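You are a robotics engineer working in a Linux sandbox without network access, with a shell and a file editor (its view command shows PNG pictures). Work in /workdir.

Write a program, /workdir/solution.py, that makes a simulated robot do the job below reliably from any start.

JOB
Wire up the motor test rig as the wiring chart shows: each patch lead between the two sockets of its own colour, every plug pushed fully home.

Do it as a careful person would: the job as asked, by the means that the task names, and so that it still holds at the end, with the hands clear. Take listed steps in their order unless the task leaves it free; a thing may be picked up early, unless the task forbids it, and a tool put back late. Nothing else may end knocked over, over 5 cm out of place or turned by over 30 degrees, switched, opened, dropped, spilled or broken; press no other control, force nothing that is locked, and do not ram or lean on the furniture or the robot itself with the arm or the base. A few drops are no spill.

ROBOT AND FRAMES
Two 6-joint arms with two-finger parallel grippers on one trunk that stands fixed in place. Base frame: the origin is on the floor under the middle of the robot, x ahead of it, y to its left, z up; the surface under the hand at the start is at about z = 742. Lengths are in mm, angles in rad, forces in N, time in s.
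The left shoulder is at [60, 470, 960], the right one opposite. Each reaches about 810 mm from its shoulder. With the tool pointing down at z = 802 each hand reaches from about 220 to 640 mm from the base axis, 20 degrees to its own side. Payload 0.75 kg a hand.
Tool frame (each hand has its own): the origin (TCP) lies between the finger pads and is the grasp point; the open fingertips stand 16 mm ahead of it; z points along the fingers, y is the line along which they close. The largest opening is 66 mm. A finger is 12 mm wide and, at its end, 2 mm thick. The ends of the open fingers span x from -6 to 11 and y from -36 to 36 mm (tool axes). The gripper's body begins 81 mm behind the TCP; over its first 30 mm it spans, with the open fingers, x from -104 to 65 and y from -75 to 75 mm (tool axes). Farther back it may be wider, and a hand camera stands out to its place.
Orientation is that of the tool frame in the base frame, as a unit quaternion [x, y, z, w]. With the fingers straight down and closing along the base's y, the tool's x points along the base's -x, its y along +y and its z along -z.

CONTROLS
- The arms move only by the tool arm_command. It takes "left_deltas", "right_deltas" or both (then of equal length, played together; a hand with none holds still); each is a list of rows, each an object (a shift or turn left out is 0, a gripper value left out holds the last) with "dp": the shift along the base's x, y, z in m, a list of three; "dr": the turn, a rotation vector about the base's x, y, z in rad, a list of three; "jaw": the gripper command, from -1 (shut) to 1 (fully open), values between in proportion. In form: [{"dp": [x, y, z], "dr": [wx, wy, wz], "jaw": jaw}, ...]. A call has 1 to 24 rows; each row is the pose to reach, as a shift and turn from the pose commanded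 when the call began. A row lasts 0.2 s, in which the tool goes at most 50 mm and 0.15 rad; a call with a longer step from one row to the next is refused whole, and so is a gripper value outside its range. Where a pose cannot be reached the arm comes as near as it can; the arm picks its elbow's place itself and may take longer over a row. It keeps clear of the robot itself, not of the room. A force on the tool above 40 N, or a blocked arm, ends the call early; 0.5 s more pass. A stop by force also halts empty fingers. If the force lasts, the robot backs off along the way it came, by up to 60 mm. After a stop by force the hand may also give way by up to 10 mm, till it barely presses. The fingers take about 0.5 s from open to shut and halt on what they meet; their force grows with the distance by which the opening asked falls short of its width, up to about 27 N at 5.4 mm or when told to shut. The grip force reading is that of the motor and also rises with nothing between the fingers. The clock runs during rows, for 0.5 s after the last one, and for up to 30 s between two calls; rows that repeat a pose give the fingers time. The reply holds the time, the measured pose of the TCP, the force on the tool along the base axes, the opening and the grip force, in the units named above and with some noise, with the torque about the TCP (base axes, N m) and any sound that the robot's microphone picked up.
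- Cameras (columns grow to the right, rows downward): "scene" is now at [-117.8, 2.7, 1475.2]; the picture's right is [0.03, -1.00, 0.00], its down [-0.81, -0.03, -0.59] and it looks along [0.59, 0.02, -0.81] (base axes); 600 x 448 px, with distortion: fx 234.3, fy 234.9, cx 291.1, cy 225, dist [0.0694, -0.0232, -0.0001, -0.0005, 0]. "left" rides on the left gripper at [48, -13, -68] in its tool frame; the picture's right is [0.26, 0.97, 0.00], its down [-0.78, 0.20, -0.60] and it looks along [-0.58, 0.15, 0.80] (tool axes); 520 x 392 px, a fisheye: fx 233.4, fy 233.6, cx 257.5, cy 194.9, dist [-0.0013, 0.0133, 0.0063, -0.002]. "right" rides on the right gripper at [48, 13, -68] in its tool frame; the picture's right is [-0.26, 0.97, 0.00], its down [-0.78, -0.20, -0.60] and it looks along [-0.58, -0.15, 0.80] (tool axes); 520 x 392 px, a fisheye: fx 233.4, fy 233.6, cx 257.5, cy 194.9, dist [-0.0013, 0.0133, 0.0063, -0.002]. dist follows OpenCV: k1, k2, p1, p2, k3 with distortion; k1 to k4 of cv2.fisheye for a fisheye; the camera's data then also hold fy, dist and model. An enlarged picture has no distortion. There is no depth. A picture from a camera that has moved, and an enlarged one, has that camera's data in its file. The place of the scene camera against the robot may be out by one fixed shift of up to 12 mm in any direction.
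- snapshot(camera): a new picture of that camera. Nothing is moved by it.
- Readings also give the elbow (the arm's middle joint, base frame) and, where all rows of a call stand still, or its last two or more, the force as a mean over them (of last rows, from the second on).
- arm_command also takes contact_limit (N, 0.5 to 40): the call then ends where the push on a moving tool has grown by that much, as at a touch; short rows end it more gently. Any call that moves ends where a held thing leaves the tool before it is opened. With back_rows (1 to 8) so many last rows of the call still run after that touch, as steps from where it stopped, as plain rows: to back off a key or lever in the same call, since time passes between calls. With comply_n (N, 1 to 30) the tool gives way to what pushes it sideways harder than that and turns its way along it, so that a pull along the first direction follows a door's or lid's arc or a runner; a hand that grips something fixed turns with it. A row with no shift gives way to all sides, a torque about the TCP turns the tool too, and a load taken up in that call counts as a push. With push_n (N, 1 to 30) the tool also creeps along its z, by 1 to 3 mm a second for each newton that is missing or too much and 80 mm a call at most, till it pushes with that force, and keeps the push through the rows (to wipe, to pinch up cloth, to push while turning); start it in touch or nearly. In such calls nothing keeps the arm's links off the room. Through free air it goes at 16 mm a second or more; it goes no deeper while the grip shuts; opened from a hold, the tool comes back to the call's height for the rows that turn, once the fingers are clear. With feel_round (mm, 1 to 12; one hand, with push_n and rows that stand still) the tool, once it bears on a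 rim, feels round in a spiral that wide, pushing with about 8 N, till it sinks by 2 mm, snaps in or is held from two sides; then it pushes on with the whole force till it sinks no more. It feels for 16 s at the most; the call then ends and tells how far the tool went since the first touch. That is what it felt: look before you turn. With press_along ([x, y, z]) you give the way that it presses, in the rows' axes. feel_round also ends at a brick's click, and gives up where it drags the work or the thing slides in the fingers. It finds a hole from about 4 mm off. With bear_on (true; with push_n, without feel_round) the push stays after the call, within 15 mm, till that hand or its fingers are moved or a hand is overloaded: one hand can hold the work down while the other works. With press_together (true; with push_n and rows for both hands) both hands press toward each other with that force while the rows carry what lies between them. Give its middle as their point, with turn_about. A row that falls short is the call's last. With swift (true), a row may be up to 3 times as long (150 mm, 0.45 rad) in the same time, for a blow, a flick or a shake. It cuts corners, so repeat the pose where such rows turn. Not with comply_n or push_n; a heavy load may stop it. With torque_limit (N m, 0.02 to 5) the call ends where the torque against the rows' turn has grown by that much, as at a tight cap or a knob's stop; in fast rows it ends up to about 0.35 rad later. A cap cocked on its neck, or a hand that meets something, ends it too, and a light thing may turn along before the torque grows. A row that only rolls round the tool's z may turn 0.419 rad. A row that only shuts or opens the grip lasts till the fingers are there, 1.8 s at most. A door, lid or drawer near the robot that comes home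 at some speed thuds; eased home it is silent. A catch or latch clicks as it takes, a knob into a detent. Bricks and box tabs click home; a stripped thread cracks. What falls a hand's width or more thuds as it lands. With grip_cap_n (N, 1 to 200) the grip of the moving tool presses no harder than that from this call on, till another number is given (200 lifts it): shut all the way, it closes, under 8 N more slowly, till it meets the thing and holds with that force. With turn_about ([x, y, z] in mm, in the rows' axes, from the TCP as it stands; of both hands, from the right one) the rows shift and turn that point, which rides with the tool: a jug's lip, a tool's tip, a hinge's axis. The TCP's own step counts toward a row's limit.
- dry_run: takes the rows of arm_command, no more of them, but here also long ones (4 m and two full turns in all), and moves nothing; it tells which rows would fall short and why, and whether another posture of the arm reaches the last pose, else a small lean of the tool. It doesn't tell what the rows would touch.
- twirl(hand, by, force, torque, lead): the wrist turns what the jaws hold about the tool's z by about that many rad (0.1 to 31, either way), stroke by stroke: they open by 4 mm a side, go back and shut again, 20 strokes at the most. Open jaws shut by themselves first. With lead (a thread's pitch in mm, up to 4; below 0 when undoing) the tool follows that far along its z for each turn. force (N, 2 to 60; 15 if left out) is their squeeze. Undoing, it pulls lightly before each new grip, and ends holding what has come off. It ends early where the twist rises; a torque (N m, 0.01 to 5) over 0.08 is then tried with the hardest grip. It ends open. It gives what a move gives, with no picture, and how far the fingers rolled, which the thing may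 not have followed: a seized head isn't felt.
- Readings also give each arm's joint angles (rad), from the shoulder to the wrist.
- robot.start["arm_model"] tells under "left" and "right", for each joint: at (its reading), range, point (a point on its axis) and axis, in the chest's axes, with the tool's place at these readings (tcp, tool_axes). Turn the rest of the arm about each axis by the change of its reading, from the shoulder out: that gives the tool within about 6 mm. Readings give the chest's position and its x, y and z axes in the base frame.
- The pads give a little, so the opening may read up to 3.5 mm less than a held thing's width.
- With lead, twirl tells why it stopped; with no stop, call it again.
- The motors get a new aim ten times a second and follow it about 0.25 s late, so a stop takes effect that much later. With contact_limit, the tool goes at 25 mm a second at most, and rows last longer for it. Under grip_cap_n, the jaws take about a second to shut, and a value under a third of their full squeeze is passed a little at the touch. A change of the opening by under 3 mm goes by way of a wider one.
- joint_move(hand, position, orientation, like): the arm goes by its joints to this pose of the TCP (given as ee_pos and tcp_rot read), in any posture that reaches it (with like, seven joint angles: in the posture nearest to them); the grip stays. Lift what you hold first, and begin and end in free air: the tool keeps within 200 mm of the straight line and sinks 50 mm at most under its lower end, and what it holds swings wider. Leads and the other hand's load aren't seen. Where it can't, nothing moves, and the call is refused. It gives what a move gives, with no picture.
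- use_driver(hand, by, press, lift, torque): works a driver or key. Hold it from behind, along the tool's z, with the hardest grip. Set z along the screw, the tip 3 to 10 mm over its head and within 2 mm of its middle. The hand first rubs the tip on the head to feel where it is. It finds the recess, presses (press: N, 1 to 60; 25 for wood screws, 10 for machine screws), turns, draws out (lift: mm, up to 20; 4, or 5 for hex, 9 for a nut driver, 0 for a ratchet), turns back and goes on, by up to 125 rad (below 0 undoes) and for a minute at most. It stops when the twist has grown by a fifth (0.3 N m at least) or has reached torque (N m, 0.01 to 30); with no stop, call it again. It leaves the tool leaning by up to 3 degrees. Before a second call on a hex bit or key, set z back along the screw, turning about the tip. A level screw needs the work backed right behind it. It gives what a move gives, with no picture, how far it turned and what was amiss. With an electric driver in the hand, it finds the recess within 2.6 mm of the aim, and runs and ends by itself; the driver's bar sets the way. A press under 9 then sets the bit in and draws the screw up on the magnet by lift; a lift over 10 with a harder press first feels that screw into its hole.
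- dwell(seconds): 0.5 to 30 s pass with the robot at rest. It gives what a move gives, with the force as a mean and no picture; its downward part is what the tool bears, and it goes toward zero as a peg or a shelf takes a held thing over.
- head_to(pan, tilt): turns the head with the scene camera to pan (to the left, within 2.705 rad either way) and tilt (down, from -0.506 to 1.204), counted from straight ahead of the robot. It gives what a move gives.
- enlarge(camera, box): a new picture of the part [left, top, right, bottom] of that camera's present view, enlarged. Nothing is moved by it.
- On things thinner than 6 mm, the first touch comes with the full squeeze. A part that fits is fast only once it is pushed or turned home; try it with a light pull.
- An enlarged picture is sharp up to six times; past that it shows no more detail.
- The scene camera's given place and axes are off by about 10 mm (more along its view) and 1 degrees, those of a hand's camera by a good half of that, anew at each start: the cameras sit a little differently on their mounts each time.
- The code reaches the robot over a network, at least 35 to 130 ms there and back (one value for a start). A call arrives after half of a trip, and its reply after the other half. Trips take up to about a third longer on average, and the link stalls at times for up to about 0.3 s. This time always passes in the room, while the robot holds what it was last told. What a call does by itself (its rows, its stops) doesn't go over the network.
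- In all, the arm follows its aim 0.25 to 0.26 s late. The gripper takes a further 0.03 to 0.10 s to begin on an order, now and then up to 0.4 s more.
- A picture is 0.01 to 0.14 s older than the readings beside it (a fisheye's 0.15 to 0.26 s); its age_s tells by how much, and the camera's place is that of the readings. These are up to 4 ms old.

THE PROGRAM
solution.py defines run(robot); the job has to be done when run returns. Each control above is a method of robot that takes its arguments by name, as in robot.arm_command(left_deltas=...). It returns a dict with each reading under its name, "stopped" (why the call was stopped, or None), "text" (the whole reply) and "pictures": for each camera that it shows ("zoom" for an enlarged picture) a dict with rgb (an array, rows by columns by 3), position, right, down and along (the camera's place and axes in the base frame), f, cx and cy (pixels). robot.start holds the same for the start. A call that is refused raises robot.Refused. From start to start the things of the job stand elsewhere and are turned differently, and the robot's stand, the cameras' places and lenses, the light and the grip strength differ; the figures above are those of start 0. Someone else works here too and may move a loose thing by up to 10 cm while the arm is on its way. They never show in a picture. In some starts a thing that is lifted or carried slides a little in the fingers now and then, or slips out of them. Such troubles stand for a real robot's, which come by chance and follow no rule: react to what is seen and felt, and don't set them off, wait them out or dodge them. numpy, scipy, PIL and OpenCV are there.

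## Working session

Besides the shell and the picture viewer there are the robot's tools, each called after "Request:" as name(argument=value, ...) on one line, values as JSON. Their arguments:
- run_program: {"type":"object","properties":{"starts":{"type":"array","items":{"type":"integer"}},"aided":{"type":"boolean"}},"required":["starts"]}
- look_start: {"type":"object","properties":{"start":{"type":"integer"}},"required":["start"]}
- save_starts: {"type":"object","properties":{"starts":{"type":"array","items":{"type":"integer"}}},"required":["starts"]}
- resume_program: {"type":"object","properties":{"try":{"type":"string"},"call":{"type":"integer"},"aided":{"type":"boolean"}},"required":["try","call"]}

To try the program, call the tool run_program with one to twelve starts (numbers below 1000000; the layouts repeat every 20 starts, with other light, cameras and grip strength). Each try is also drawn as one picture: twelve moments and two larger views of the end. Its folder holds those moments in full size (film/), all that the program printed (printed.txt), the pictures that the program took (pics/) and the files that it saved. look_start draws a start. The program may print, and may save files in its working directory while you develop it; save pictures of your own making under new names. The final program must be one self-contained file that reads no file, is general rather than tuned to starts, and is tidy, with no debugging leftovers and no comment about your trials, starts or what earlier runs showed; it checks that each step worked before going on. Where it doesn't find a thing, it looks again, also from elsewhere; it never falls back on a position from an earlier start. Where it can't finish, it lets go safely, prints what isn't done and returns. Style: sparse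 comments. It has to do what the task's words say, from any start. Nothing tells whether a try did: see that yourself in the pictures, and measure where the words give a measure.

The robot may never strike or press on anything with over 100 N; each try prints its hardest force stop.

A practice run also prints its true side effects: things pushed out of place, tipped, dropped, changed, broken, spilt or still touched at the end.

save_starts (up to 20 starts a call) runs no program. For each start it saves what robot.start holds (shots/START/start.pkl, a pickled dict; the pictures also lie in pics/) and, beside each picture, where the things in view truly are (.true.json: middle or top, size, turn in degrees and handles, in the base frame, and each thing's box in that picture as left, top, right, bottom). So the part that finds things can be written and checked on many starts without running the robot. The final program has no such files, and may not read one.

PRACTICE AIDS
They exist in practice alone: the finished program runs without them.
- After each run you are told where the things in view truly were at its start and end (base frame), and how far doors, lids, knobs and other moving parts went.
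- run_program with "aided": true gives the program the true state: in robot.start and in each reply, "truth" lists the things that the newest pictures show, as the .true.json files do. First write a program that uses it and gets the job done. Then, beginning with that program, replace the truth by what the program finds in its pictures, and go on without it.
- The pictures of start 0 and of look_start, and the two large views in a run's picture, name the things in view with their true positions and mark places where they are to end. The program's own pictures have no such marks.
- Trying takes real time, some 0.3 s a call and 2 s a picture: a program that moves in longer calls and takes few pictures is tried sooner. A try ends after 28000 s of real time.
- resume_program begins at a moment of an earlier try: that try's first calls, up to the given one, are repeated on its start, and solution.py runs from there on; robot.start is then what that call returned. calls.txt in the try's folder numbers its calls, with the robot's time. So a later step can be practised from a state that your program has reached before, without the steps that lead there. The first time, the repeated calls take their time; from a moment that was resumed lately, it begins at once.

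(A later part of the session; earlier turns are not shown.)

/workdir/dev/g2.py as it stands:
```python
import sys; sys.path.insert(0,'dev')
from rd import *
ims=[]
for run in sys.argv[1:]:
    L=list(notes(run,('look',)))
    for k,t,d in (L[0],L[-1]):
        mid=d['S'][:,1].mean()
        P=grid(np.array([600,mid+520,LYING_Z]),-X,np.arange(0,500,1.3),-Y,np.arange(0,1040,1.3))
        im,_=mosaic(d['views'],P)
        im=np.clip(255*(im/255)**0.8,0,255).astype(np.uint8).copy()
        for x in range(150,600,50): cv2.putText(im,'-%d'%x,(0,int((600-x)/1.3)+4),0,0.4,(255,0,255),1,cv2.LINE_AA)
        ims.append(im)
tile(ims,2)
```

View /workdir/view/b.png

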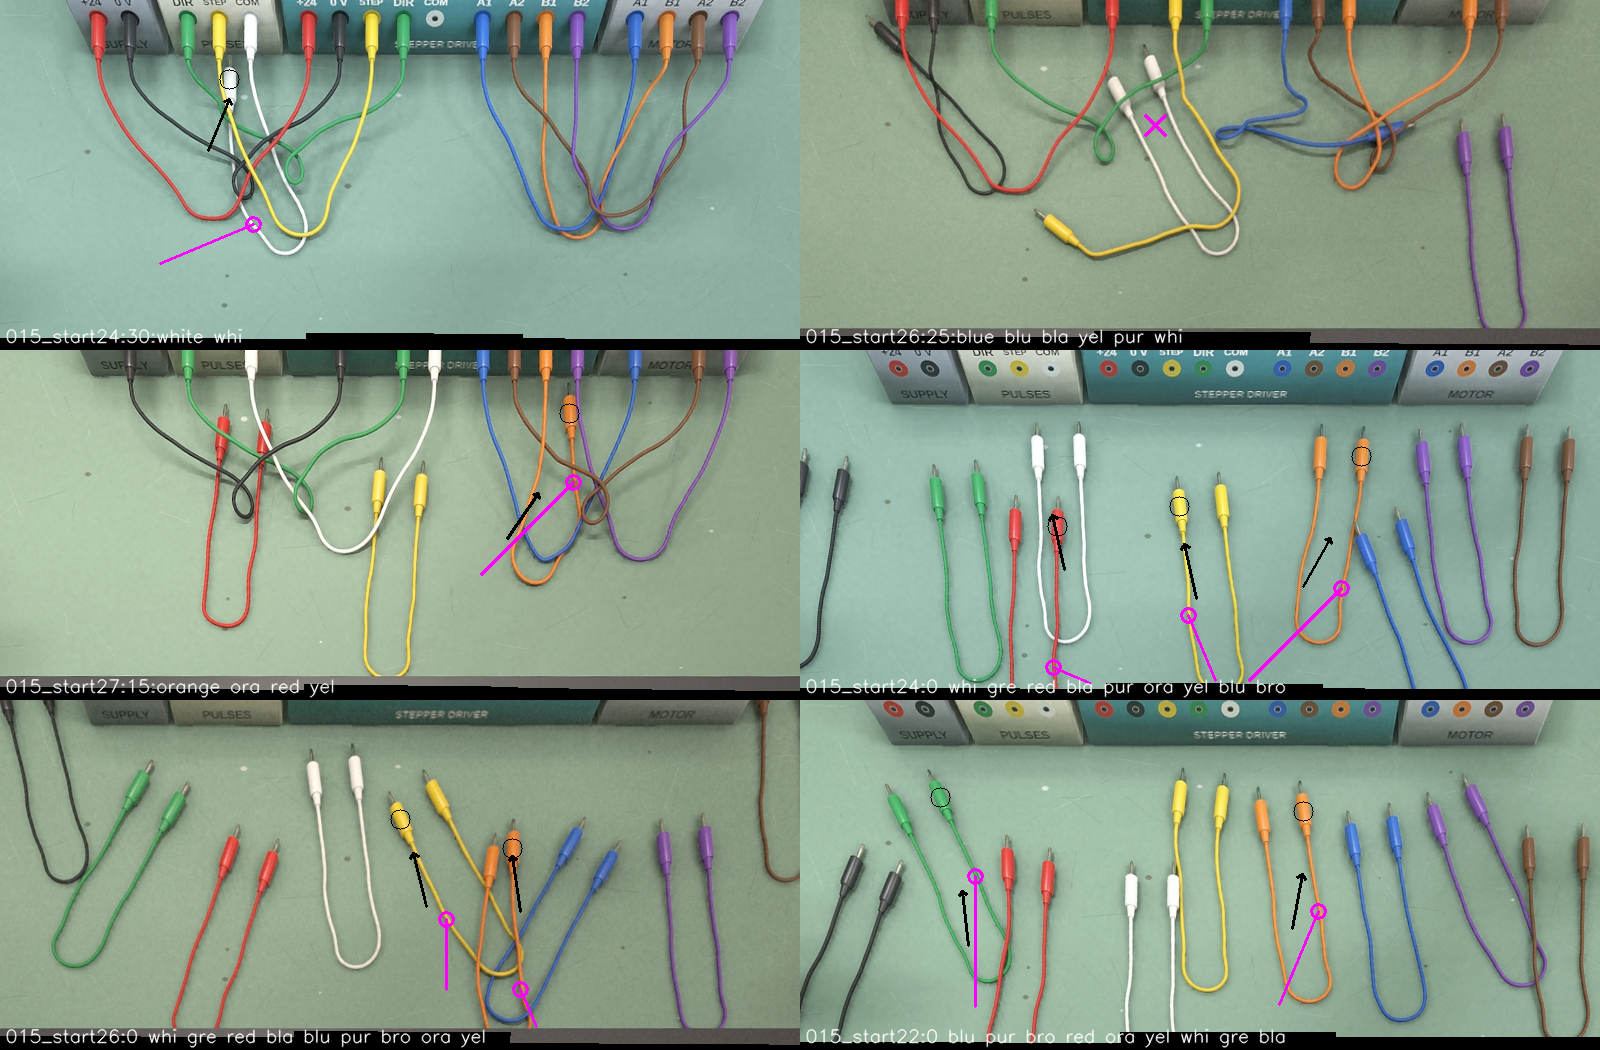

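Request:
run_program(starts=[44,28,29,30])

```text
start 44: the program ran to its end; ended at 1638 s after 1032 calls; force stops 2, the hardest at 50 N; side effects: none; picture: runs/016_start44/film.png
truly, at the start (base frame, mm): red patch lead middle [285.0, 149.0, 745.0]; red plug middle [397.0, 168.0, 748.0], turned -92.0 degrees; red plug middle [397.0, 125.0, 748.0], turned -91.0 degrees; black patch lead middle [331.0, 383.0, 744.0]; black plug middle [445.0, 383.0, 748.0], turned -101.0 degrees; black plug middle [437.0, 341.0, 748.0], turned -101.0 degrees; yellow patch lead middle [307.0, -30.0, 744.0]; yellow plug middle [417.0, 3.0, 748.0], turned -84.0 degrees; yellow plug middle [421.0, -39.0, 748.0], turned -84.0 degrees; green patch lead middle [319.0, 213.0, 744.0]; green plug middle [429.0, 246.0, 748.0], turned -84.0 degrees; green plug middle [433.0, 204.0, 748.0], turned -84.0 degrees; white patch lead middle [358.0, 120.0, 744.0]; white plug middle [470.0, 145.0, 748.0], turned -88.0 degrees; white plug middle [471.0, 103.0, 748.0], turned -88.0 degrees; blue patch lead middle [276.0, -242.0, 744.0]
truly, at the end (base frame, mm): red patch lead middle [410.0, 170.0, 765.0]; red plug middle [508.0, 270.0, 784.0], turned -90.0 degrees; red plug middle [508.0, 70.0, 784.0], turned -90.0 degrees; black patch lead middle [427.0, 140.0, 767.0]; black plug middle [508.0, 40.0, 784.0], turned -91.0 degrees; black plug middle [508.0, 240.0, 784.0], turned -90.0 degrees; yellow patch lead middle [403.0, 84.0, 765.0]; yellow plug middle [508.0, 155.0, 784.0], turned -90.0 degrees; yellow plug middle [508.0, 10.0, 784.0], turned -91.0 degrees; green patch lead middle [429.0, 82.0, 767.0]; green plug middle [508.0, -20.0, 784.0], turned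 -91.0 degrees; green plug middle [508.0, 185.0, 784.0], turned -90.0 degrees; white patch lead middle [406.0, 38.0, 763.0]; white plug middle [508.0, 125.0, 784.0], turned -90.0 degrees; white plug middle [508.0, -50.0, 784.0], turned -90.0 degrees; blue patch lead middle [408.0, -156.0, 767.0]
Not done: the orange lead is not plugged in; a brown plug may not be fully home

start 28: the program ran to its end; ended at 1179 s after 714 calls; force stops 0; side effects: none; picture: runs/016_start28/film.png
truly, at the start (base frame, mm): red patch lead middle [259.0, 1.0, 745.0]; red plug middle [355.0, 57.0, 748.0], turned -73.0 degrees; red plug middle [372.0, 26.0, 751.0], turned -67.0 degrees; black patch lead middle [434.0, 215.0, 744.0]; black plug middle [512.0, 297.0, 748.0], turned -52.0 degrees; black plug middle [538.0, 264.0, 748.0], turned -52.0 degrees; yellow patch lead middle [334.0, -136.0, 745.0]; yellow plug middle [445.0, -101.0, 748.0], turned -85.0 degrees; yellow plug middle [446.0, -142.0, 748.0], turned -82.0 degrees; green patch lead middle [323.0, 122.0, 744.0]; green plug middle [431.0, 158.0, 748.0], turned -82.0 degrees; green plug middle [437.0, 117.0, 748.0], turned -82.0 degrees; white patch lead middle [338.0, 25.0, 745.0]; white plug middle [451.0, 5.0, 748.0], turned -107.0 degrees; white plug middle [439.0, -27.0, 748.0], turned -112.0 degrees; blue patch lead middle [317.0, -286.0, 744.0]
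truly, at the end (base frame, mm): red patch lead middle [432.0, 58.0, 772.0]; red plug middle [508.0, -30.0, 784.0], turned 91.0 degrees; red plug middle [508.0, 170.0, 784.0], turned 90.0 degrees; black patch lead middle [436.0, 29.0, 767.0]; black plug middle [508.0, 140.0, 784.0], turned -90.0 degrees; black plug middle [508.0, -59.0, 784.0], turned -91.0 degrees; yellow patch lead middle [434.0, -67.0, 781.0]; yellow plug middle [508.0, 55.0, 784.0], turned -90.0 degrees; yellow plug middle [508.0, -90.0, 784.0], turned -88.0 degrees; green patch lead middle [434.0, -16.0, 768.0]; green plug middle [508.0, -120.0, 784.0], turned -90.0 degrees; green plug middle [508.0, 85.0, 784.0], turned -90.0 degrees; white patch lead middle [409.0, -69.0, 769.0]; white plug middle [508.0, 25.0, 784.0], turned -90.0 degrees; white plug middle [508.0, -150.0, 784.0], turned -90.0 degrees; blue patch lead middle [404.0, -268.0, 762.0]
All nine leads are plugged in.

start 29: the program ran to its end; ended at 890 s after 572 calls; force stops 0; side effects: none; picture: runs/016_start29/film.png
truly, at the start (base frame, mm): red patch lead middle [275.0, 76.0, 744.0]; red plug middle [390.0, 74.0, 748.0], turned -102.0 degrees; red plug middle [381.0, 33.0, 748.0], turned -101.0 degrees; black patch lead middle [334.0, 246.0, 744.0]; black plug middle [448.0, 241.0, 748.0], turned -103.0 degrees; black plug middle [439.0, 200.0, 748.0], turned -103.0 degrees; yellow patch lead middle [289.0, -167.0, 744.0]; yellow plug middle [389.0, -111.0, 748.0], turned -71.0 degrees; yellow plug middle [402.0, -150.0, 748.0], turned -71.0 degrees; green patch lead middle [257.0, 135.0, 744.0]; green plug middle [370.0, 152.0, 748.0], turned -92.0 degrees; green plug middle [369.0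, 110.0, 748.0], turned -92.0 degrees; white patch lead middle [361.0, 3.0, 744.0]; white plug middle [474.0, 22.0, 748.0], turned -91.0 degrees; white plug middle [473.0, -20.0, 748.0], turned -91.0 degrees; blue patch lead middle [339.0, -276.0, 745.0]
truly, at the end (base frame, mm): red patch lead middle [411.0, 70.0, 764.0]; red plug middle [508.0, 170.0, 784.0], turned -90.0 degrees; red plug middle [508.0, -30.0, 784.0], turned -91.0 degrees; black patch lead middle [426.0, 40.0, 769.0]; black plug middle [508.0, -60.0, 784.0], turned -91.0 degrees; black plug middle [508.0, 140.0, 784.0], turned -90.0 degrees; yellow patch lead middle [417.0, -16.0, 770.0]; yellow plug middle [508.0, -90.0, 784.0], turned -90.0 degrees; yellow plug middle [508.0, 54.0, 784.0], turned -89.0 degrees; green patch lead middle [436.0, -23.0, 771.0]; green plug middle [508.0, 85.0, 784.0], turned -90.0 degrees; green plug middle [508.0, -120.0, 784.0], turned -90.0 degrees; white patch lead middle [410.0, -71.0, 764.0]; white plug middle [508.0, 25.0, 784.0], turned -89.0 degrees; white plug middle [508.0, -150.0, 784.0], turned -90.0 degrees; blue patch lead middle [403.0, -267.0, 763.0]
All nine leads are plugged in.

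start 30: the program ran to its end; ended at 1205 s after 738 calls; force stops 0; side effects: none; picture: runs/016_start30/film.png
truly, at the start (base frame, mm): red patch lead middle [344.0, 176.0, 744.0]; red plug middle [456.0, 201.0, 748.0], turned -88.0 degrees; red plug middle [457.0, 159.0, 748.0], turned -88.0 degrees; black patch lead middle [464.0, 397.0, 744.0]; black plug middle [572.0, 433.0, 748.0], turned -82.0 degrees; black plug middle [578.0, 391.0, 748.0], turned -82.0 degrees; yellow patch lead middle [353.0, -4.0, 744.0]; yellow plug middle [459.0, 36.0, 748.0], turned -80.0 degrees; yellow plug middle [467.0, -5.0, 748.0], turned -80.0 degrees; green patch lead middle [281.0, 339.0, 744.0]; green plug middle [392.0, 310.0, 748.0], turned -115.0 degrees; green plug middle [374.0, 272.0, 748.0], turned -115.0 degrees; white patch lead middle [355.0, 113.0, 744.0]; white plug middle [470.0, 116.0, 748.0], turned -99.0 degrees; white plug middle [463.0, 75.0, 748.0], turned -99.0 degrees; blue patch lead middle [322.0, -182.0, 744.0]
truly, at the end (base frame, mm): red patch lead middle [413.0, 218.0, 759.0]; red plug middle [508.0, 320.0, 784.0], turned -90.0 degrees; red plug middle [508.0, 120.0, 784.0], turned -90.0 degrees; black patch lead middle [435.0, 185.0, 769.0]; black plug middle [508.0, 290.0, 784.0], turned -90.0 degrees; black plug middle [508.0, 90.0, 784.0], turned -91.0 degrees; yellow patch lead middle [403.0, 132.0, 764.0]; yellow plug middle [508.0, 205.0, 784.0], turned -90.0 degrees; yellow plug middle [508.0, 60.0, 784.0], turned -90.0 degrees; green patch lead middle [424.0, 132.0, 773.0]; green plug middle [508.0, 30.0, 784.0], turned -91.0 degrees; green plug middle [508.0, 235.0, 784.0], turned -90.0 degrees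; white patch lead middle [405.0, 88.0, 767.0]; white plug middle [508.0, 175.0, 784.0], turned -90.0 degrees; white plug middle [508.0, 0.0, 784.0], turned -91.0 degrees; blue patch lead middle [403.0, -118.0, 763.0]
All nine leads are plugged in.
```

```bash
cd /workdir; cp solution.py dev/old/solution_016.py; python3 dev/f2.py runs/016_start44 runs/016_start28; python3 dev/g2.py runs/016_start44 runs/016_start28 runs/016_start29 runs/016_start30
```

```text
runs/016_start44 54 steps, 16 clean
   57.4 == tug yellow [320.28 2.64 747.95] [-64.67 -26.79 0. ] left 15 plug [421.5 9.91] to [354.56 -1.64] tz0.9 [tug grip 2.2 tip z 1.9] [HELD BACK [-13.81 -5.07 0.52] True] [tugged 2.2 [-50.7 -21.7 5.53] [-1.] [HELD BACK [-11.92 -3.35 -0.19] Fal]
   153.2 == tug red [317.93 67.28 747.95] [-92.39 -38.27 0. ] left 22 plug [415.51 92.63] to [320.7 62.31] tz0.8 [tug grip 2.6 tip z 0.7] [tugged 2.6 [-92.44 -38.53 6.23] [ ]
   394.9 == tug orange [ 348.29 -152.74 747.95] [-120.1 49.75 0. ] right 30 plug [ 472.14 -172.06] to [ 347.95 -1 tz0.6 [tug grip 2.2 tip z 0.5] [tugged 2.2 [-120.27 49.89 7.78] [ ]
   529.2 == tug blue [ 355.35 -174. 747.95] [-92.39 38.27 0. ] right 30 plug [ 399.15 -217.2 ] to [ 317.31 -164.5 tz-0.3 [tug grip 2.2 tip z -0.4] [tugged 2.2 [-92.31 39.04 6.98] [ 4]
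   598.0 brown R16 t15 c1.6 (472 -378 -3) hv0.89 tz-0.9 |0.90 OK18 [search brown 467.2757262530186 -31]
   635.7 == tug brown [ 405.53 -275.23 747.95] [-120.1 -49.75 0. ] right 22 plug [ 490.11 -342.82] to [ 393.69 -3 tz0.2 [tug grip 1.9 tip z 0.7] [HELD BACK [-13.05 -2.35 -7.55] Tru] [tugged 1.9 [-55.63 -25.73 13.52] [] [HELD BACK [-10.25 0.82 -4.8 ] Fals] STOP:force STOP:force
   659.0 == again 17 2.8000000000000043 0.6 right tz36.9 d24(0 3)
   685.5 brown R11 t38 c1.1 (486 -311 -22) hv0.60 tz1.7 dr0.77 x+5 z-2 p+4 [HELD BACK [-7.31 13.53 3.39] False] [lost 10.2] [put down (array([ 330. , -230.42])]
   715.2 == tug brown [ 318.65 -196.01 747.95] [-36.96 15.31 0. ] right 30 plug [ 340.81 -235.66] to [ 316.53 -20 tz0.9 [tug grip 2.2 tip z 1.6] [tugged 2.2 [-34.17 16.49 6.9 ] [ 5]
   742.8 brown R11 t30 c0.8 (340 -222 -65) hv0.93 [covered]
   755.4 == tug orange [268.9 -74.86 747.95] [-36.96 15.31 0. ] right 30 plug [ 363.17 -111.54] to [325.96 -96.88 tz-0.9 [tug grip 2.2 tip z -0.5] [tugged 2.2 [-38.35 13.96 5.72] [ 4]
   784.9 == tug orange [249.25 -64.06 747.95] [-15.31 -36.96 0. ] right 30 plug [337.88 -93.81] to [327.13 -93.48 tz-0.5 [tug grip 2.2 tip z -0.7] [tugged 1.9 [-14.97 -37.43 6.03] [ ]
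   847.6 == tug orange [ 344.86 -108.8 747.95] [-92.39 38.27 0. ] right 30 plug [ 371.88 -179.85] to [ 312.76 -11 tz-0.2 [tug grip 1.9 tip z -0.1] [tugged 1.9 [-87.84 39.75 8.05] [ 3]
   875.6 == tug orange [326.46 -58.33 747.95] [130. 0. 0.] right 22 plug [ 267.54 -161.84] to [ 347.55 -106.54] tz-0.3 [tug grip 2.6 tip z 0.4] [tugged 2.6 [130.59 -0.38 5.76] [-5]
   907.5 == tug orange [363.56 -79.38 747.95] [-64.67 26.79 0. ] right 15 plug [ 345.91 -129.92] to [330.76 -95.6 tz-1.0 [tug grip 2.6 tip z -0.7] [tugged 2.6 [-62.64 29. 7.36] [ 3.2]
   931.2 orange L15 t30 c12.5 (283 -109 -113) hv0.95 tz0.6 GAP10.6 [no seat] [put down (array([365. , -70.42]), ]
   963.8 == tug yellow [266.26 4.12 747.95] [-40. 0. 0.] right 22 plug [375.73 5.36] to [335.73 4.99] tz-1.5 [tug grip 2.2 tip z -1.6] [tugged 2.2 [-40.58 0.82 6.64] [ 3.]
   1068.1 == tug brown [ 346.18 -244.75 747.95] [ 38.27 -92.39 0. ] right 30 plug [ 340.39 -221.57] to [ 375.46 - [HELD BACK [ -2.37 -3.97 -10.63] Tr] tz8.8
   1082.3 == tug brown [ 333.68 -187.1 747.95] [-49.5 49.5 0. ] right 30 plug [ 350.33 -229.36] to [ 312.66 -173. tz-0.0 [tug grip 4.2 tip z -0.0] [tugged 4.2 [-48.93 50.46 6.07] [ 3]
   1110.1 == tug brown [ 348.38 -225.38 747.95] [ 0. -70. 0.] right 30 plug [ 351.12 -196.58] to [ 348.76 -266.45 tz0.5 [tug grip 2.2 tip z 0.8] [tugged 1.9 [ 0.09 -69.17 7. ] [ 2.]
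   1131.7 brown R11 t15 c2.9 (346 -254 -69) hv0.42
   1183.2 == tug orange [342.21 -37.46 747.95] [-49.5 49.5 0. ] left 30 plug [ 348.05 -103.56] to [325.15 -45.85] tz0.7 [tug grip 1.9 tip z 1.4] [tugged 1.9 [-47.59 47.68 7.82] [ 4]
   1211.2 == tug orange [345.38 5.58 747.95] [ 64.67 -26.79 0. ] left 30 plug [286.81 -57.49] to [326.18 -40.55] tz-0.2 [tug grip 1.9 tip z -0.1] [tugged 1.9 [ 65. -26.35 5.96] [-4.]
   1236.6 == tug orange [351.26 -8.95 747.95] [-26.79 64.67 0. ] right 30 plug [320.65 -57.04] to [327.71 -1.18] tz-0.3 [tug grip 1.9 tip z 0.7] [tugged 1.9 [-27.27 64.58 6.01] [-2]
   1262.8 orange L15 t30 c11.7 (289 7 -121) hv0.97 tz0.3 [no seat] [put down (array([330. , -70.42]), ]
   1296.3 == tug orange [326.48 -13.31 747.95] [ 0. 40. 0.] left 30 plug [326.6 -82.51] to [326.55 -42.51] tz0.0 [tug grip 1.9 tip z -0.1] [tugged 1.9 [-0.08 39.07 6.97] [ 2.]
   1319.5 == tug orange [313.01 8.99 747.95] [ 0. 40. 0.] right 30 plug [304.25 -50.34] to [308.31 -10.8 ] tz-0.1 [tug grip 1.9 tip z 0.0] [tugged 1.9 [ 0.47 38.27 4.79] [-2.]
   1346.2 == tug orange [323.64 35.46 747.95] [40. 0. 0.] left 30 plug [289.52 -15.91] to [311.44 2.62] tz-0.2 [tug grip 2.2 tip z -0.2] [tugged 2.2 [40.18 -0.54 5.56] [-4.]
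   1369.5 orange L15 t30 c11.8 (314 -7 -118) hv0.93 tz0.5 [no seat] [put down (array([330. , -70.42]), ]
   1402.9 == tug orange [304.58 -28.8 747.95] [-15.31 36.96 0. ] left 30 plug [326.45 -85.41] to [311.77 -48.21] tz0.6 [tug grip 1.9 tip z 0.8] [tugged 1.9 [-15.34 34.94 7.17] [ 4]
   1431.7 == tug orange [328.24 10.65 747.95] [ 64.67 -26.79 0. ] left 30 plug [294.63 -51.11] to [325.26 -35.3 ] tz-0.2 [tug grip 1.9 tip z 0.4] [tugged 1.9 [ 65.36 -25.4 5.59] [-3]
   1456.0 == again 11 2.3000000000000034 0.0 right tz36.2 d18(1 2)
   1483.9 == again 11 2.4000000000000035 0.0 right tz38.6 d20(-1 1)
   1507.2 == again 11 2.4000000000000035 0.0 right tz37.5 d23(-0 2)
   1533.1 == again 12 0.700000000000002 0.0 right tz37.1 d20(-0 1)
   1561.4 == again 13 1.800000000000003 0.0 right tz40.5 d22(-2 5)
   1584.8 == again 13 1.4000000000000026 0.0 right tz38.6 GAP10.6 d20(-0 2)
   1610.0 == again 17 1.0000000000000022 0.6 right tz36.5 [HELD BACK [-8.72 0.19 -3.78] True] d26(-0 4)
runs/016_start28 33 steps, 17 clean
   58.9 == tug yellow [ 320.63 -103.48 747.95] [-92.39 38.27 0. ] right 22 plug [429.74 -94.03] to [335.93 -85.16 tz0.0 [tug grip 1.8 tip z 0.1] [tugged 1.8 [-92.46 38.69 5.88] [ 3]
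   95.8 == tug yellow [ 352.39 -132.95 747.95] [-64.67 26.79 0. ] right 30 plug [ 413.81 -136.84] to [ 346.97 -12 tz0.3 [tug grip 1.8 tip z 0.0] [tugged 1.8 [-65.57 27.72 6.48] [ 6]
   202.8 == tug red [360.21 -45.71 747.95] [-130. 0. 0.] left 30 plug [374.94 22.25] to [296.58 -24.95] tz0.7 [tug grip 1.8 tip z 1.1] [tugged 1.4 [-129.6 0.24 6.73] [ 4.]
   267.8 green L8 t30 c10.7 (419 168 24) hv0.90 tz0.6 [no seat] [put down (array([330. , 129.77]), ]
   372.1 black L6 t45 c3.4 (461 200 60) hv0.61 [HELD BACK [ 4.66 8.78 -2.91] False] [HELD BACK [ 4.6 10.04 -6.93] True] tz4.9 [HELD BACK [-10.7 -16.37 1.22] Fals]
   396.4 == tug black [392.56 117.17 747.95] [-130. 0. 0.] left 22 plug [477.15 209.12] to [380.63 158.03] tz0.4 [tug grip 1.8 tip z 0.3] [tugged 1.8 [-128.42 1.75 5.22] [ 3]
   672.6 red R5 t30 c1.2 (310 16 114) hv0.97 tz-0.9 GAP10.5 |0.91 OK18 [search red 224.7747082945367 13.99]
   809.6 == tug orange [ 358.52 -266.44 747.95] [-130. 0. 0.] right 30 plug [ 433.47 -285.18] to [ 305.65 -270.89 tz2.2 [tug grip 1.8 tip z 2.4] [HELD BACK [-18.66 -3.58 -9.23] Tru] [tugged 1.8 [-18.44 4.22 15.01] [16] [search orange 261.8603064308967 -2]
   848.2 == tug orange [ 342.47 -176.38 747.95] [100. 0. 0.] right 30 plug [ 261.86 -232.23] to [ 347.31 -200.08] tz0.3 [tug grip 1.0 tip z 1.2] [tugged 1.0 [101.24 1.22 7.86] [-5.]
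   872.3 == tug orange [ 381.7 -191.95 747.95] [-15.31 36.96 0. ] right 30 plug [ 454.84 -330.63] to [ 436.69 -29 tz0.0 [tug grip 1.4 tip z -0.1] [tugged 1.4 [-14.48 35.25 4.25] [-2]
   972.5 == tug yellow [ 321.23 -157.67 747.95] [ 0. -70. 0.] right 30 plug [356.9 -73.7] to [ 339.21 -138.23] tz-0.3 [tug grip 1.8 tip z -0.4] [tugged 1.4 [ 0.25 -71.46 6.08] [ 4]
   1004.1 yellow R3 t30 c3.0 (320 -124 92) hv0.95 tz-0.1 [no seat] [put down (array([330. , 129.77]), ] [HELD BACK [-8.67 8.36 1.87] False]
   1074.0 == again 11 0.800000000000002 0.09105860672343036 right tz36.7 d20(0 2)
   1101.0 == again 12 1.0000000000000022 0.3 right tz38.3 d22(-1 1)
   1125.3 == again 7 0.4000000000000017 0.0 right tz36.7 GAP10.5 d21(-0 1)
   1151.3 == again 14 -0.19999999999999885 0.6 right tz37.2 d24(-0 2)
```

View /workdir/view/b.png

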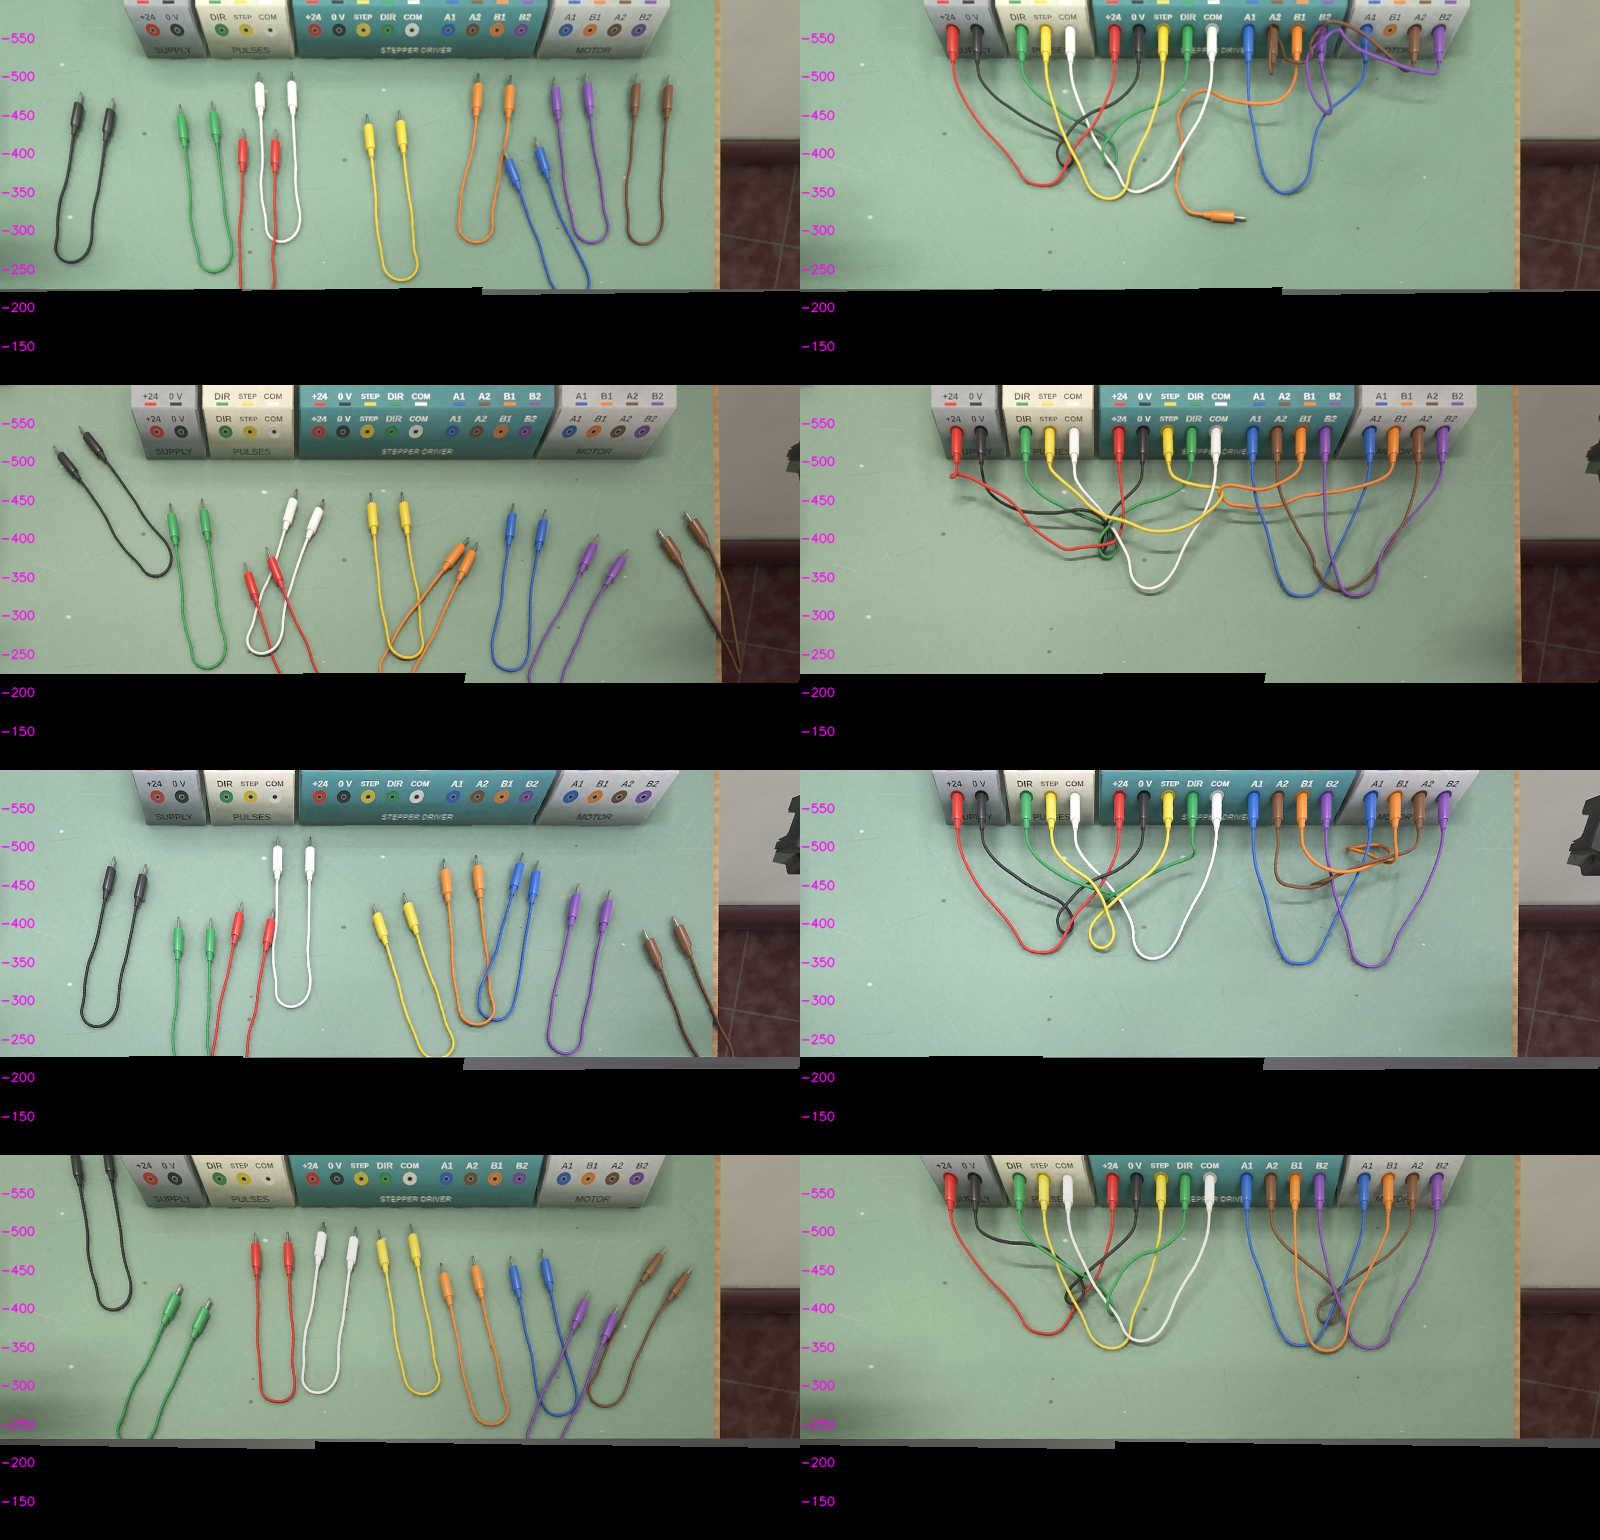

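```bash
cd /workdir; python3 dev/f2.py -a runs/016_start44 | cut -c1-150 | head -60; cat dev/v2.py
```

```text
runs/016_start44 54 steps, 16 clean
   57.4 == tug yellow [320.28 2.64 747.95] [-64.67 -26.79 0. ] left 15 plug [421.5 9.91] to [354.56 -1.64] tz0.9 [tug grip 2.2 tip z 1.9] [HELD BACK [
   83.7 white L4 t30 c0.9 (475 152 2) hv0.86 tz1.7 |0.98 OK16
   117.4 white L9 t38 c2.8 (498 105 11) hv0.91 tz1.2 |0.92 OK15
   153.2 == tug red [317.93 67.28 747.95] [-92.39 -38.27 0. ] left 22 plug [415.51 92.63] to [320.7 62.31] tz0.8 [tug grip 2.6 tip z 0.7] [tugged 2.6 
   187.4 green L2 t30 c0.8 (438 211 6) hv0.95 tz0.7 |0.98 NOSOCK OK17
   219.6 green L8 t30 c2.2 (445 270 38) hv0.97 tz0.6 |0.95 OK17
   254.4 black L1 t15 c1.9 (442 349 -10) hv0.82 tz-0.1 |0.78 OK17
   286.7 black L6 t30 c1.2 (453 388 35) hv0.93 tz1.3 |1.00 OK16
   320.9 red L5 t30 c1.3 (326 44 11) hv0.95 tz0.5 |0.87 OK16
   355.2 red L0 t22 c1.4 (340 169 87) hv0.98 tz-0.1 |0.87 OK18
   394.9 == tug orange [ 348.29 -152.74 747.95] [-120.1 49.75 0. ] right 30 plug [ 472.14 -172.06] to [ 347.95 -1 tz0.6 [tug grip 2.2 tip z 0.5] [tugg
   428.9 purple R13 t15 c1.0 (470 -233 6) hv0.94 tz-0.1 |0.90 OK18
   461.2 purple R17 t15 c0.9 (476 -274 -13) hv0.95 tz0.0 |0.96 OK17
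   493.9 blue R10 t38 c1.2 (378 -176 21) hv0.98 tz1.4 |0.98 OK16
   529.2 == tug blue [ 355.35 -174. 747.95] [-92.39 38.27 0. ] right 30 plug [ 399.15 -217.2 ] to [ 317.31 -164.5 tz-0.3 [tug grip 2.2 tip z -0.4] [tu
   559.9 blue R14 t22 c0.9 (314 -228 -86) hv0.96 tz0.1 |0.91 OK17
   598.0 brown R16 t15 c1.6 (472 -378 -3) hv0.89 tz-0.9 |0.90 OK18 [search brown 467.2757262530186 -31]
   635.7 == tug brown [ 405.53 -275.23 747.95] [-120.1 -49.75 0. ] right 22 plug [ 490.11 -342.82] to [ 393.69 -3 tz0.2 [tug grip 1.9 tip z 0.7] [HELD
   659.0 == again 17 2.8000000000000043 0.6 right tz36.9 d24(0 3)
   685.5 brown R11 t38 c1.1 (486 -311 -22) hv0.60 tz1.7 dr0.77 x+5 z-2 p+4 [HELD BACK [-7.31 13.53 3.39] False] [lost 10.2] [put down (array([ 330. , 
   715.2 == tug brown [ 318.65 -196.01 747.95] [-36.96 15.31 0. ] right 30 plug [ 340.81 -235.66] to [ 316.53 -20 tz0.9 [tug grip 2.2 tip z 1.6] [tugg
   742.8 brown R11 t30 c0.8 (340 -222 -65) hv0.93 [covered]
   755.4 == tug orange [268.9 -74.86 747.95] [-36.96 15.31 0. ] right 30 plug [ 363.17 -111.54] to [325.96 -96.88 tz-0.9 [tug grip 2.2 tip z -0.5] [tu
   784.9 == tug orange [249.25 -64.06 747.95] [-15.31 -36.96 0. ] right 30 plug [337.88 -93.81] to [327.13 -93.48 tz-0.5 [tug grip 2.2 tip z -0.7] [tu
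   813.9 orange R12 t30 c1.7 (332 -95 1) hv0.95 tz0.2 |0.96 OK18
   847.6 == tug orange [ 344.86 -108.8 747.95] [-92.39 38.27 0. ] right 30 plug [ 371.88 -179.85] to [ 312.76 -11 tz-0.2 [tug grip 1.9 tip z -0.1] [tu
   875.6 == tug orange [326.46 -58.33 747.95] [130. 0. 0.] right 22 plug [ 267.54 -161.84] to [ 347.55 -106.54] tz-0.3 [tug grip 2.6 tip z 0.4] [tugge
   907.5 == tug orange [363.56 -79.38 747.95] [-64.67 26.79 0. ] right 15 plug [ 345.91 -129.92] to [330.76 -95.6 tz-1.0 [tug grip 2.6 tip z -0.7] [tu
   931.2 orange L15 t30 c12.5 (283 -109 -113) hv0.95 tz0.6 GAP10.6 [no seat] [put down (array([365. , -70.42]), ]
   963.8 == tug yellow [266.26 4.12 747.95] [-40. 0. 0.] right 22 plug [375.73 5.36] to [335.73 4.99] tz-1.5 [tug grip 2.2 tip z -1.6] [tugged 2.2 [-4
   995.9 yellow L3 t30 c0.8 (337 7 -1) hv0.95 tz0.1 |0.95 x+1 z-1 p-4 OK17
   1030.8 yellow L7 t30 c2.2 (353 -7 -68) hv0.90 tz-0.1 |0.91 OK17
   1068.1 == tug brown [ 346.18 -244.75 747.95] [ 38.27 -92.39 0. ] right 30 plug [ 340.39 -221.57] to [ 375.46 - [HELD BACK [ -2.37 -3.97 -10.63] Tr]
   1082.3 == tug brown [ 333.68 -187.1 747.95] [-49.5 49.5 0. ] right 30 plug [ 350.33 -229.36] to [ 312.66 -173. tz-0.0 [tug grip 4.2 tip z -0.0] [tu
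   1110.1 == tug brown [ 348.38 -225.38 747.95] [ 0. -70. 0.] right 30 plug [ 351.12 -196.58] to [ 348.76 -266.45 tz0.5 [tug grip 2.2 tip z 0.8] [tugg
   1131.7 brown R11 t15 c2.9 (346 -254 -69) hv0.42
   1142.9 brown R11 t30 c3.8 (346 -254 -69) hv0.60 tz1.5 dr0.44 x-0 z+0 p-1 |0.68 OK19
   1183.2 == tug orange [342.21 -37.46 747.95] [-49.5 49.5 0. ] left 30 plug [ 348.05 -103.56] to [325.15 -45.85] tz0.7 [tug grip 1.9 tip z 1.4] [tugg
   1211.2 == tug orange [345.38 5.58 747.95] [ 64.67 -26.79 0. ] left 30 plug [286.81 -57.49] to [326.18 -40.55] tz-0.2 [tug grip 1.9 tip z -0.1] [tug
   1236.6 == tug orange [351.26 -8.95 747.95] [-26.79 64.67 0. ] right 30 plug [320.65 -57.04] to [327.71 -1.18] tz-0.3 [tug grip 1.9 tip z 0.7] [tugg
   1262.8 orange L15 t30 c11.7 (289 7 -121) hv0.97 tz0.3 [no seat] [put down (array([330. , -70.42]), ]
   1296.3 == tug orange [326.48 -13.31 747.95] [ 0. 40. 0.] left 30 plug [326.6 -82.51] to [326.55 -42.51] tz0.0 [tug grip 1.9 tip z -0.1] [tugged 1.9
   1319.5 == tug orange [313.01 8.99 747.95] [ 0. 40. 0.] right 30 plug [304.25 -50.34] to [308.31 -10.8 ] tz-0.1 [tug grip 1.9 tip z 0.0] [tugged 1.9
   1346.2 == tug orange [323.64 35.46 747.95] [40. 0. 0.] left 30 plug [289.52 -15.91] to [311.44 2.62] tz-0.2 [tug grip 2.2 tip z -0.2] [tugged 2.2 [
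   1369.5 orange L15 t30 c11.8 (314 -7 -118) hv0.93 tz0.5 [no seat] [put down (array([330. , -70.42]), ]
   1402.9 == tug orange [304.58 -28.8 747.95] [-15.31 36.96 0. ] left 30 plug [326.45 -85.41] to [311.77 -48.21] tz0.6 [tug grip 1.9 tip z 0.8] [tugge
   1431.7 == tug orange [328.24 10.65 747.95] [ 64.67 -26.79 0. ] left 30 plug [294.63 -51.11] to [325.26 -35.3 ] tz-0.2 [tug grip 1.9 tip z 0.4] [tug
   1456.0 == again 11 2.3000000000000034 0.0 right tz36.2 d18(1 2)
   1483.9 == again 11 2.4000000000000035 0.0 right tz38.6 d20(-1 1)
   1507.2 == again 11 2.4000000000000035 0.0 right tz37.5 d23(-0 2)
   1533.1 == again 12 0.700000000000002 0.0 right tz37.1 d20(-0 1)
   1561.4 == again 13 1.800000000000003 0.0 right tz40.5 d22(-2 5)
   1584.8 == again 13 1.4000000000000026 0.0 right tz38.6 GAP10.6 d20(-0 2)
   1610.0 == again 17 1.0000000000000022 0.6 right tz36.5 [HELD BACK [-8.72 0.19 -3.78] True] d26(-0 4)
import sys; sys.path.insert(0,'dev')
from rd import *
# top views of looks: v2.py run idx...
L=list(notes(sys.argv[1],('look',)))
ims=[]
for i in map(int,sys.argv[2:]):
    k,t,d=L[i]
    mid=d['S'][:,1].mean()
    P=grid(np.array([560,mid+420,LYING_Z+10]),-X,np.arange(0,330,1.0),-Y,np.arange(0,800,1.0))
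    im,_=mosaic(d['views'],P)
    im=np.clip(255*(im/255)**0.8,0,255).astype(np.uint8).copy()
    cv2.putText(im,'%d t=%.0f home %d'%(i,t,len(d['home'])),(5,322),0,0.6,(255,0,255),1,cv2.LINE_AA)
    ims.append(im)
print(len(L))
tile(ims,2)
```

```bash
cd /workdir; python3 dev/v2.py runs/016_start44 13 14 15 16 17 18 19 20 21 22
```

```text
55
```

View /workdir/view/b.png

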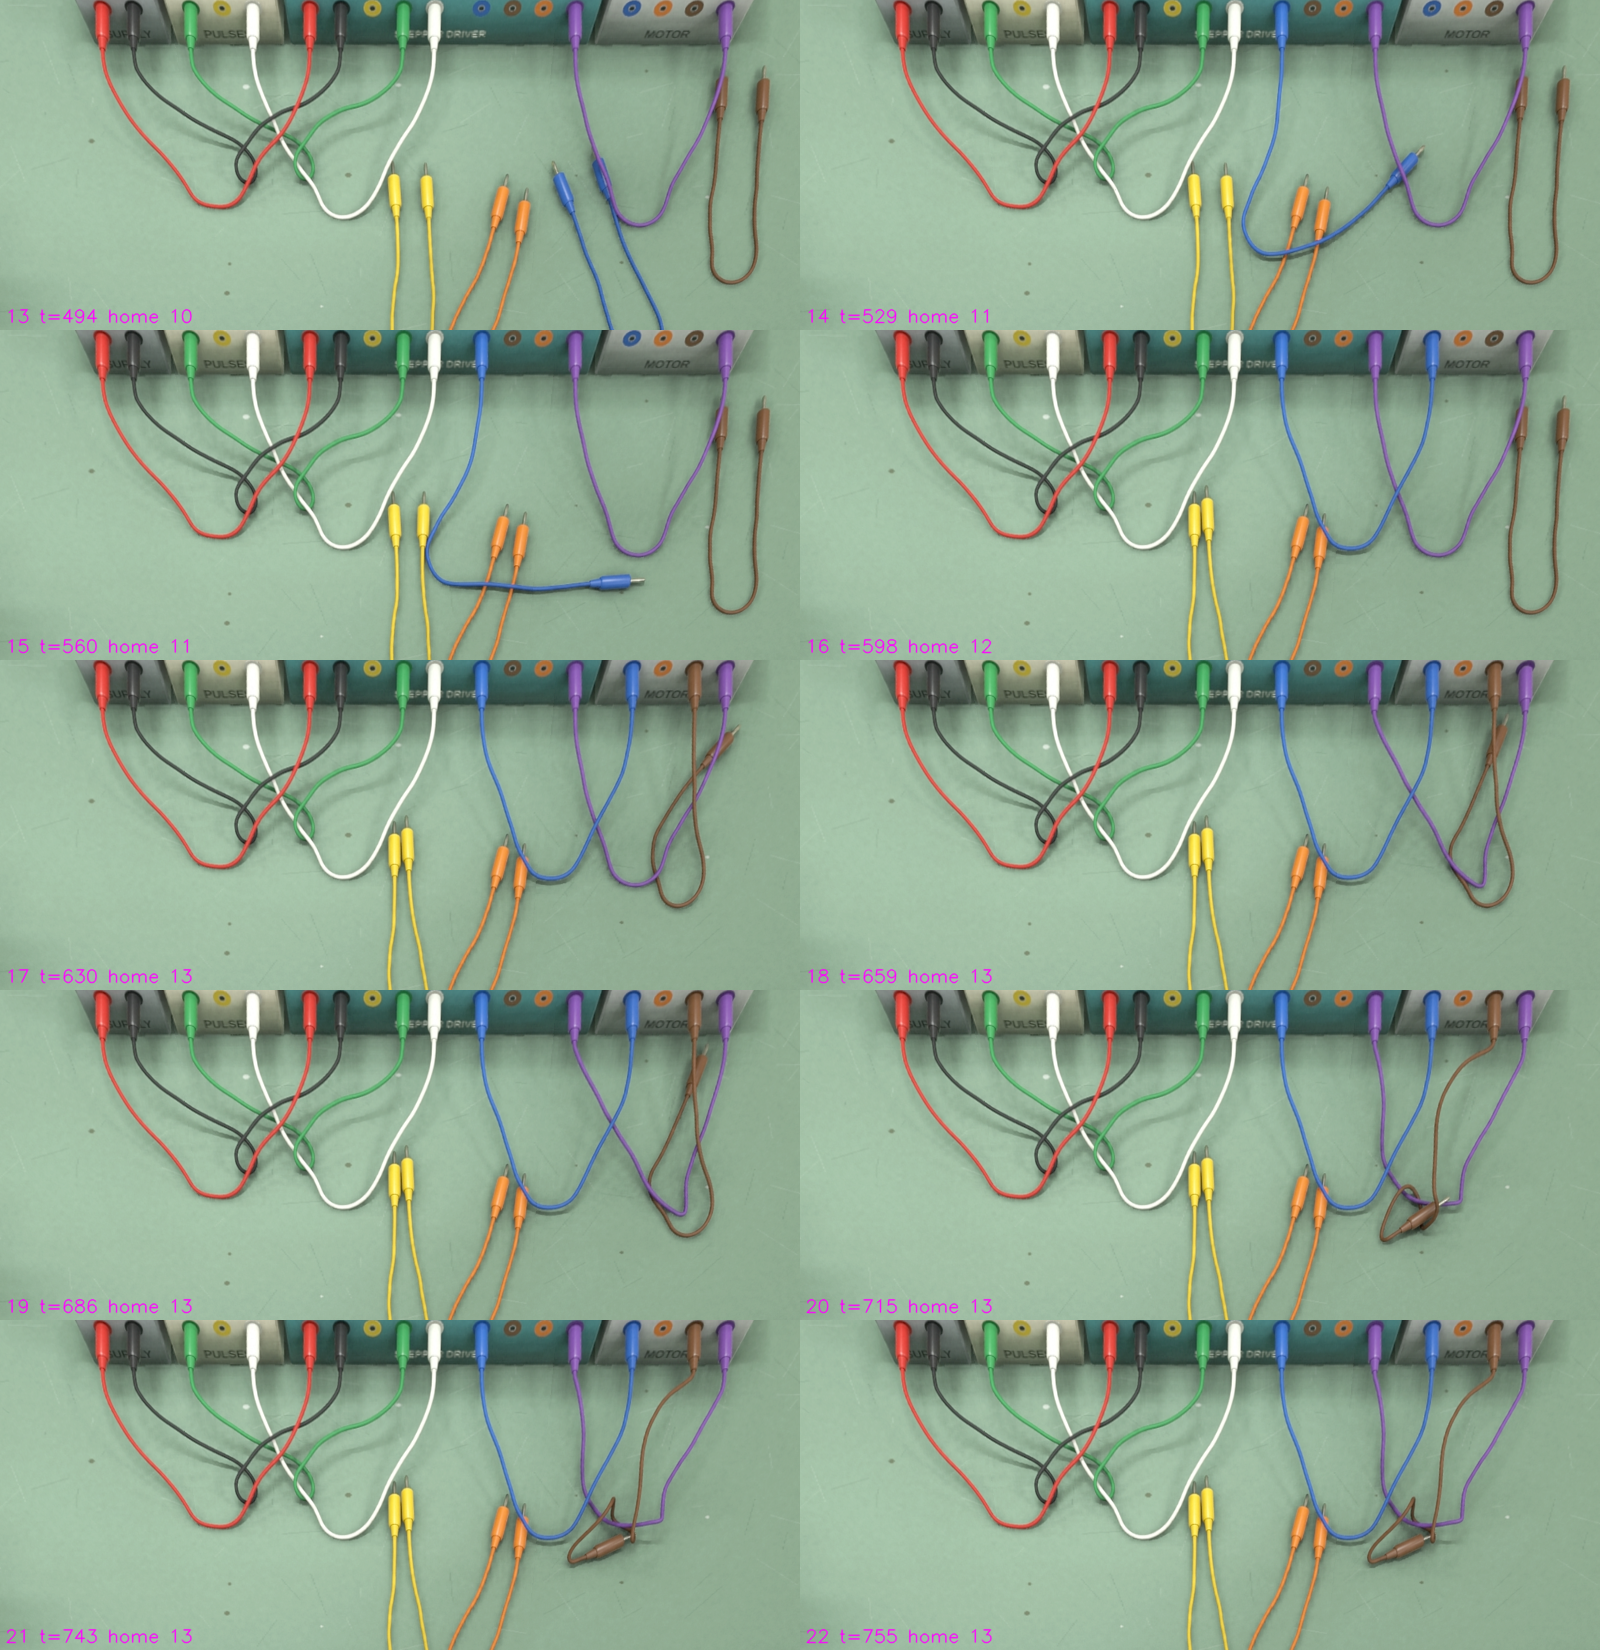

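```bash
cd /workdir; python3 dev/v2.py runs/016_start44 24 25 26 27 28 29 37 40 41 44; grep -n "no tug\|order" runs/016_start44/log.txt | head -30
```

```text
55
17:  57.4 order ['white', 'green', 'red', 'black', 'purple', 'orange', 'yellow', 'blue', 'brown']
26:  83.7 order ['white', 'green', 'red', 'black', 'purple', 'brown', 'orange', 'yellow', 'blue']
42: 117.4 order ['white', 'green', 'red', 'black', 'purple', 'brown', 'orange', 'yellow', 'blue']
58: 153.2 order ['green', 'red', 'black', 'purple', 'orange', 'yellow', 'blue', 'brown']
65: 187.4 order ['green', 'black', 'red', 'purple', 'orange', 'yellow', 'blue', 'brown']
82: 219.6 order ['green', 'black', 'red', 'purple', 'orange', 'yellow', 'blue', 'brown']
98: 254.4 order ['black', 'red', 'purple', 'orange', 'yellow', 'blue', 'brown']
114: 286.7 order ['black', 'red', 'purple', 'brown', 'orange', 'yellow', 'blue']
130: 320.9 order ['red', 'purple', 'brown', 'orange', 'yellow', 'blue']
146: 355.2 order ['red', 'purple', 'brown', 'orange', 'yellow', 'blue']
163: 394.9 order ['purple', 'brown', 'orange', 'yellow', 'blue']
170: 428.9 order ['purple', 'blue', 'brown', 'orange', 'yellow']
187: 461.2 order ['purple', 'blue', 'brown', 'orange', 'yellow']
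206: 493.9 order ['blue', 'brown', 'orange', 'yellow']
225: 529.2 order ['blue', 'brown', 'orange', 'yellow']
233: 559.9 order ['blue', 'brown', 'orange', 'yellow']
250: 598.0 order ['brown', 'orange', 'yellow']
267: 629.7 order ['brown', 'orange', 'yellow']
294: 685.5 order ['brown', 'orange', 'yellow']
308: 715.2 order ['brown', 'orange', 'yellow']
315: 742.8 order ['brown', 'orange', 'yellow']
322: 755.4 order ['orange', 'yellow', 'brown']
330: 784.9 order ['orange', 'yellow', 'brown']
338: 813.9 order ['orange', 'yellow', 'brown']
355: 847.6 order ['orange', 'yellow', 'brown']
363: 875.6 order ['orange', 'yellow', 'brown']
371: 907.5 order ['orange', 'yellow', 'brown']
379: 931.2 order ['orange', 'yellow', 'brown']
393: 963.8 order ['yellow', 'brown', 'orange']
401: 995.9 order ['yellow', 'brown', 'orange']
```

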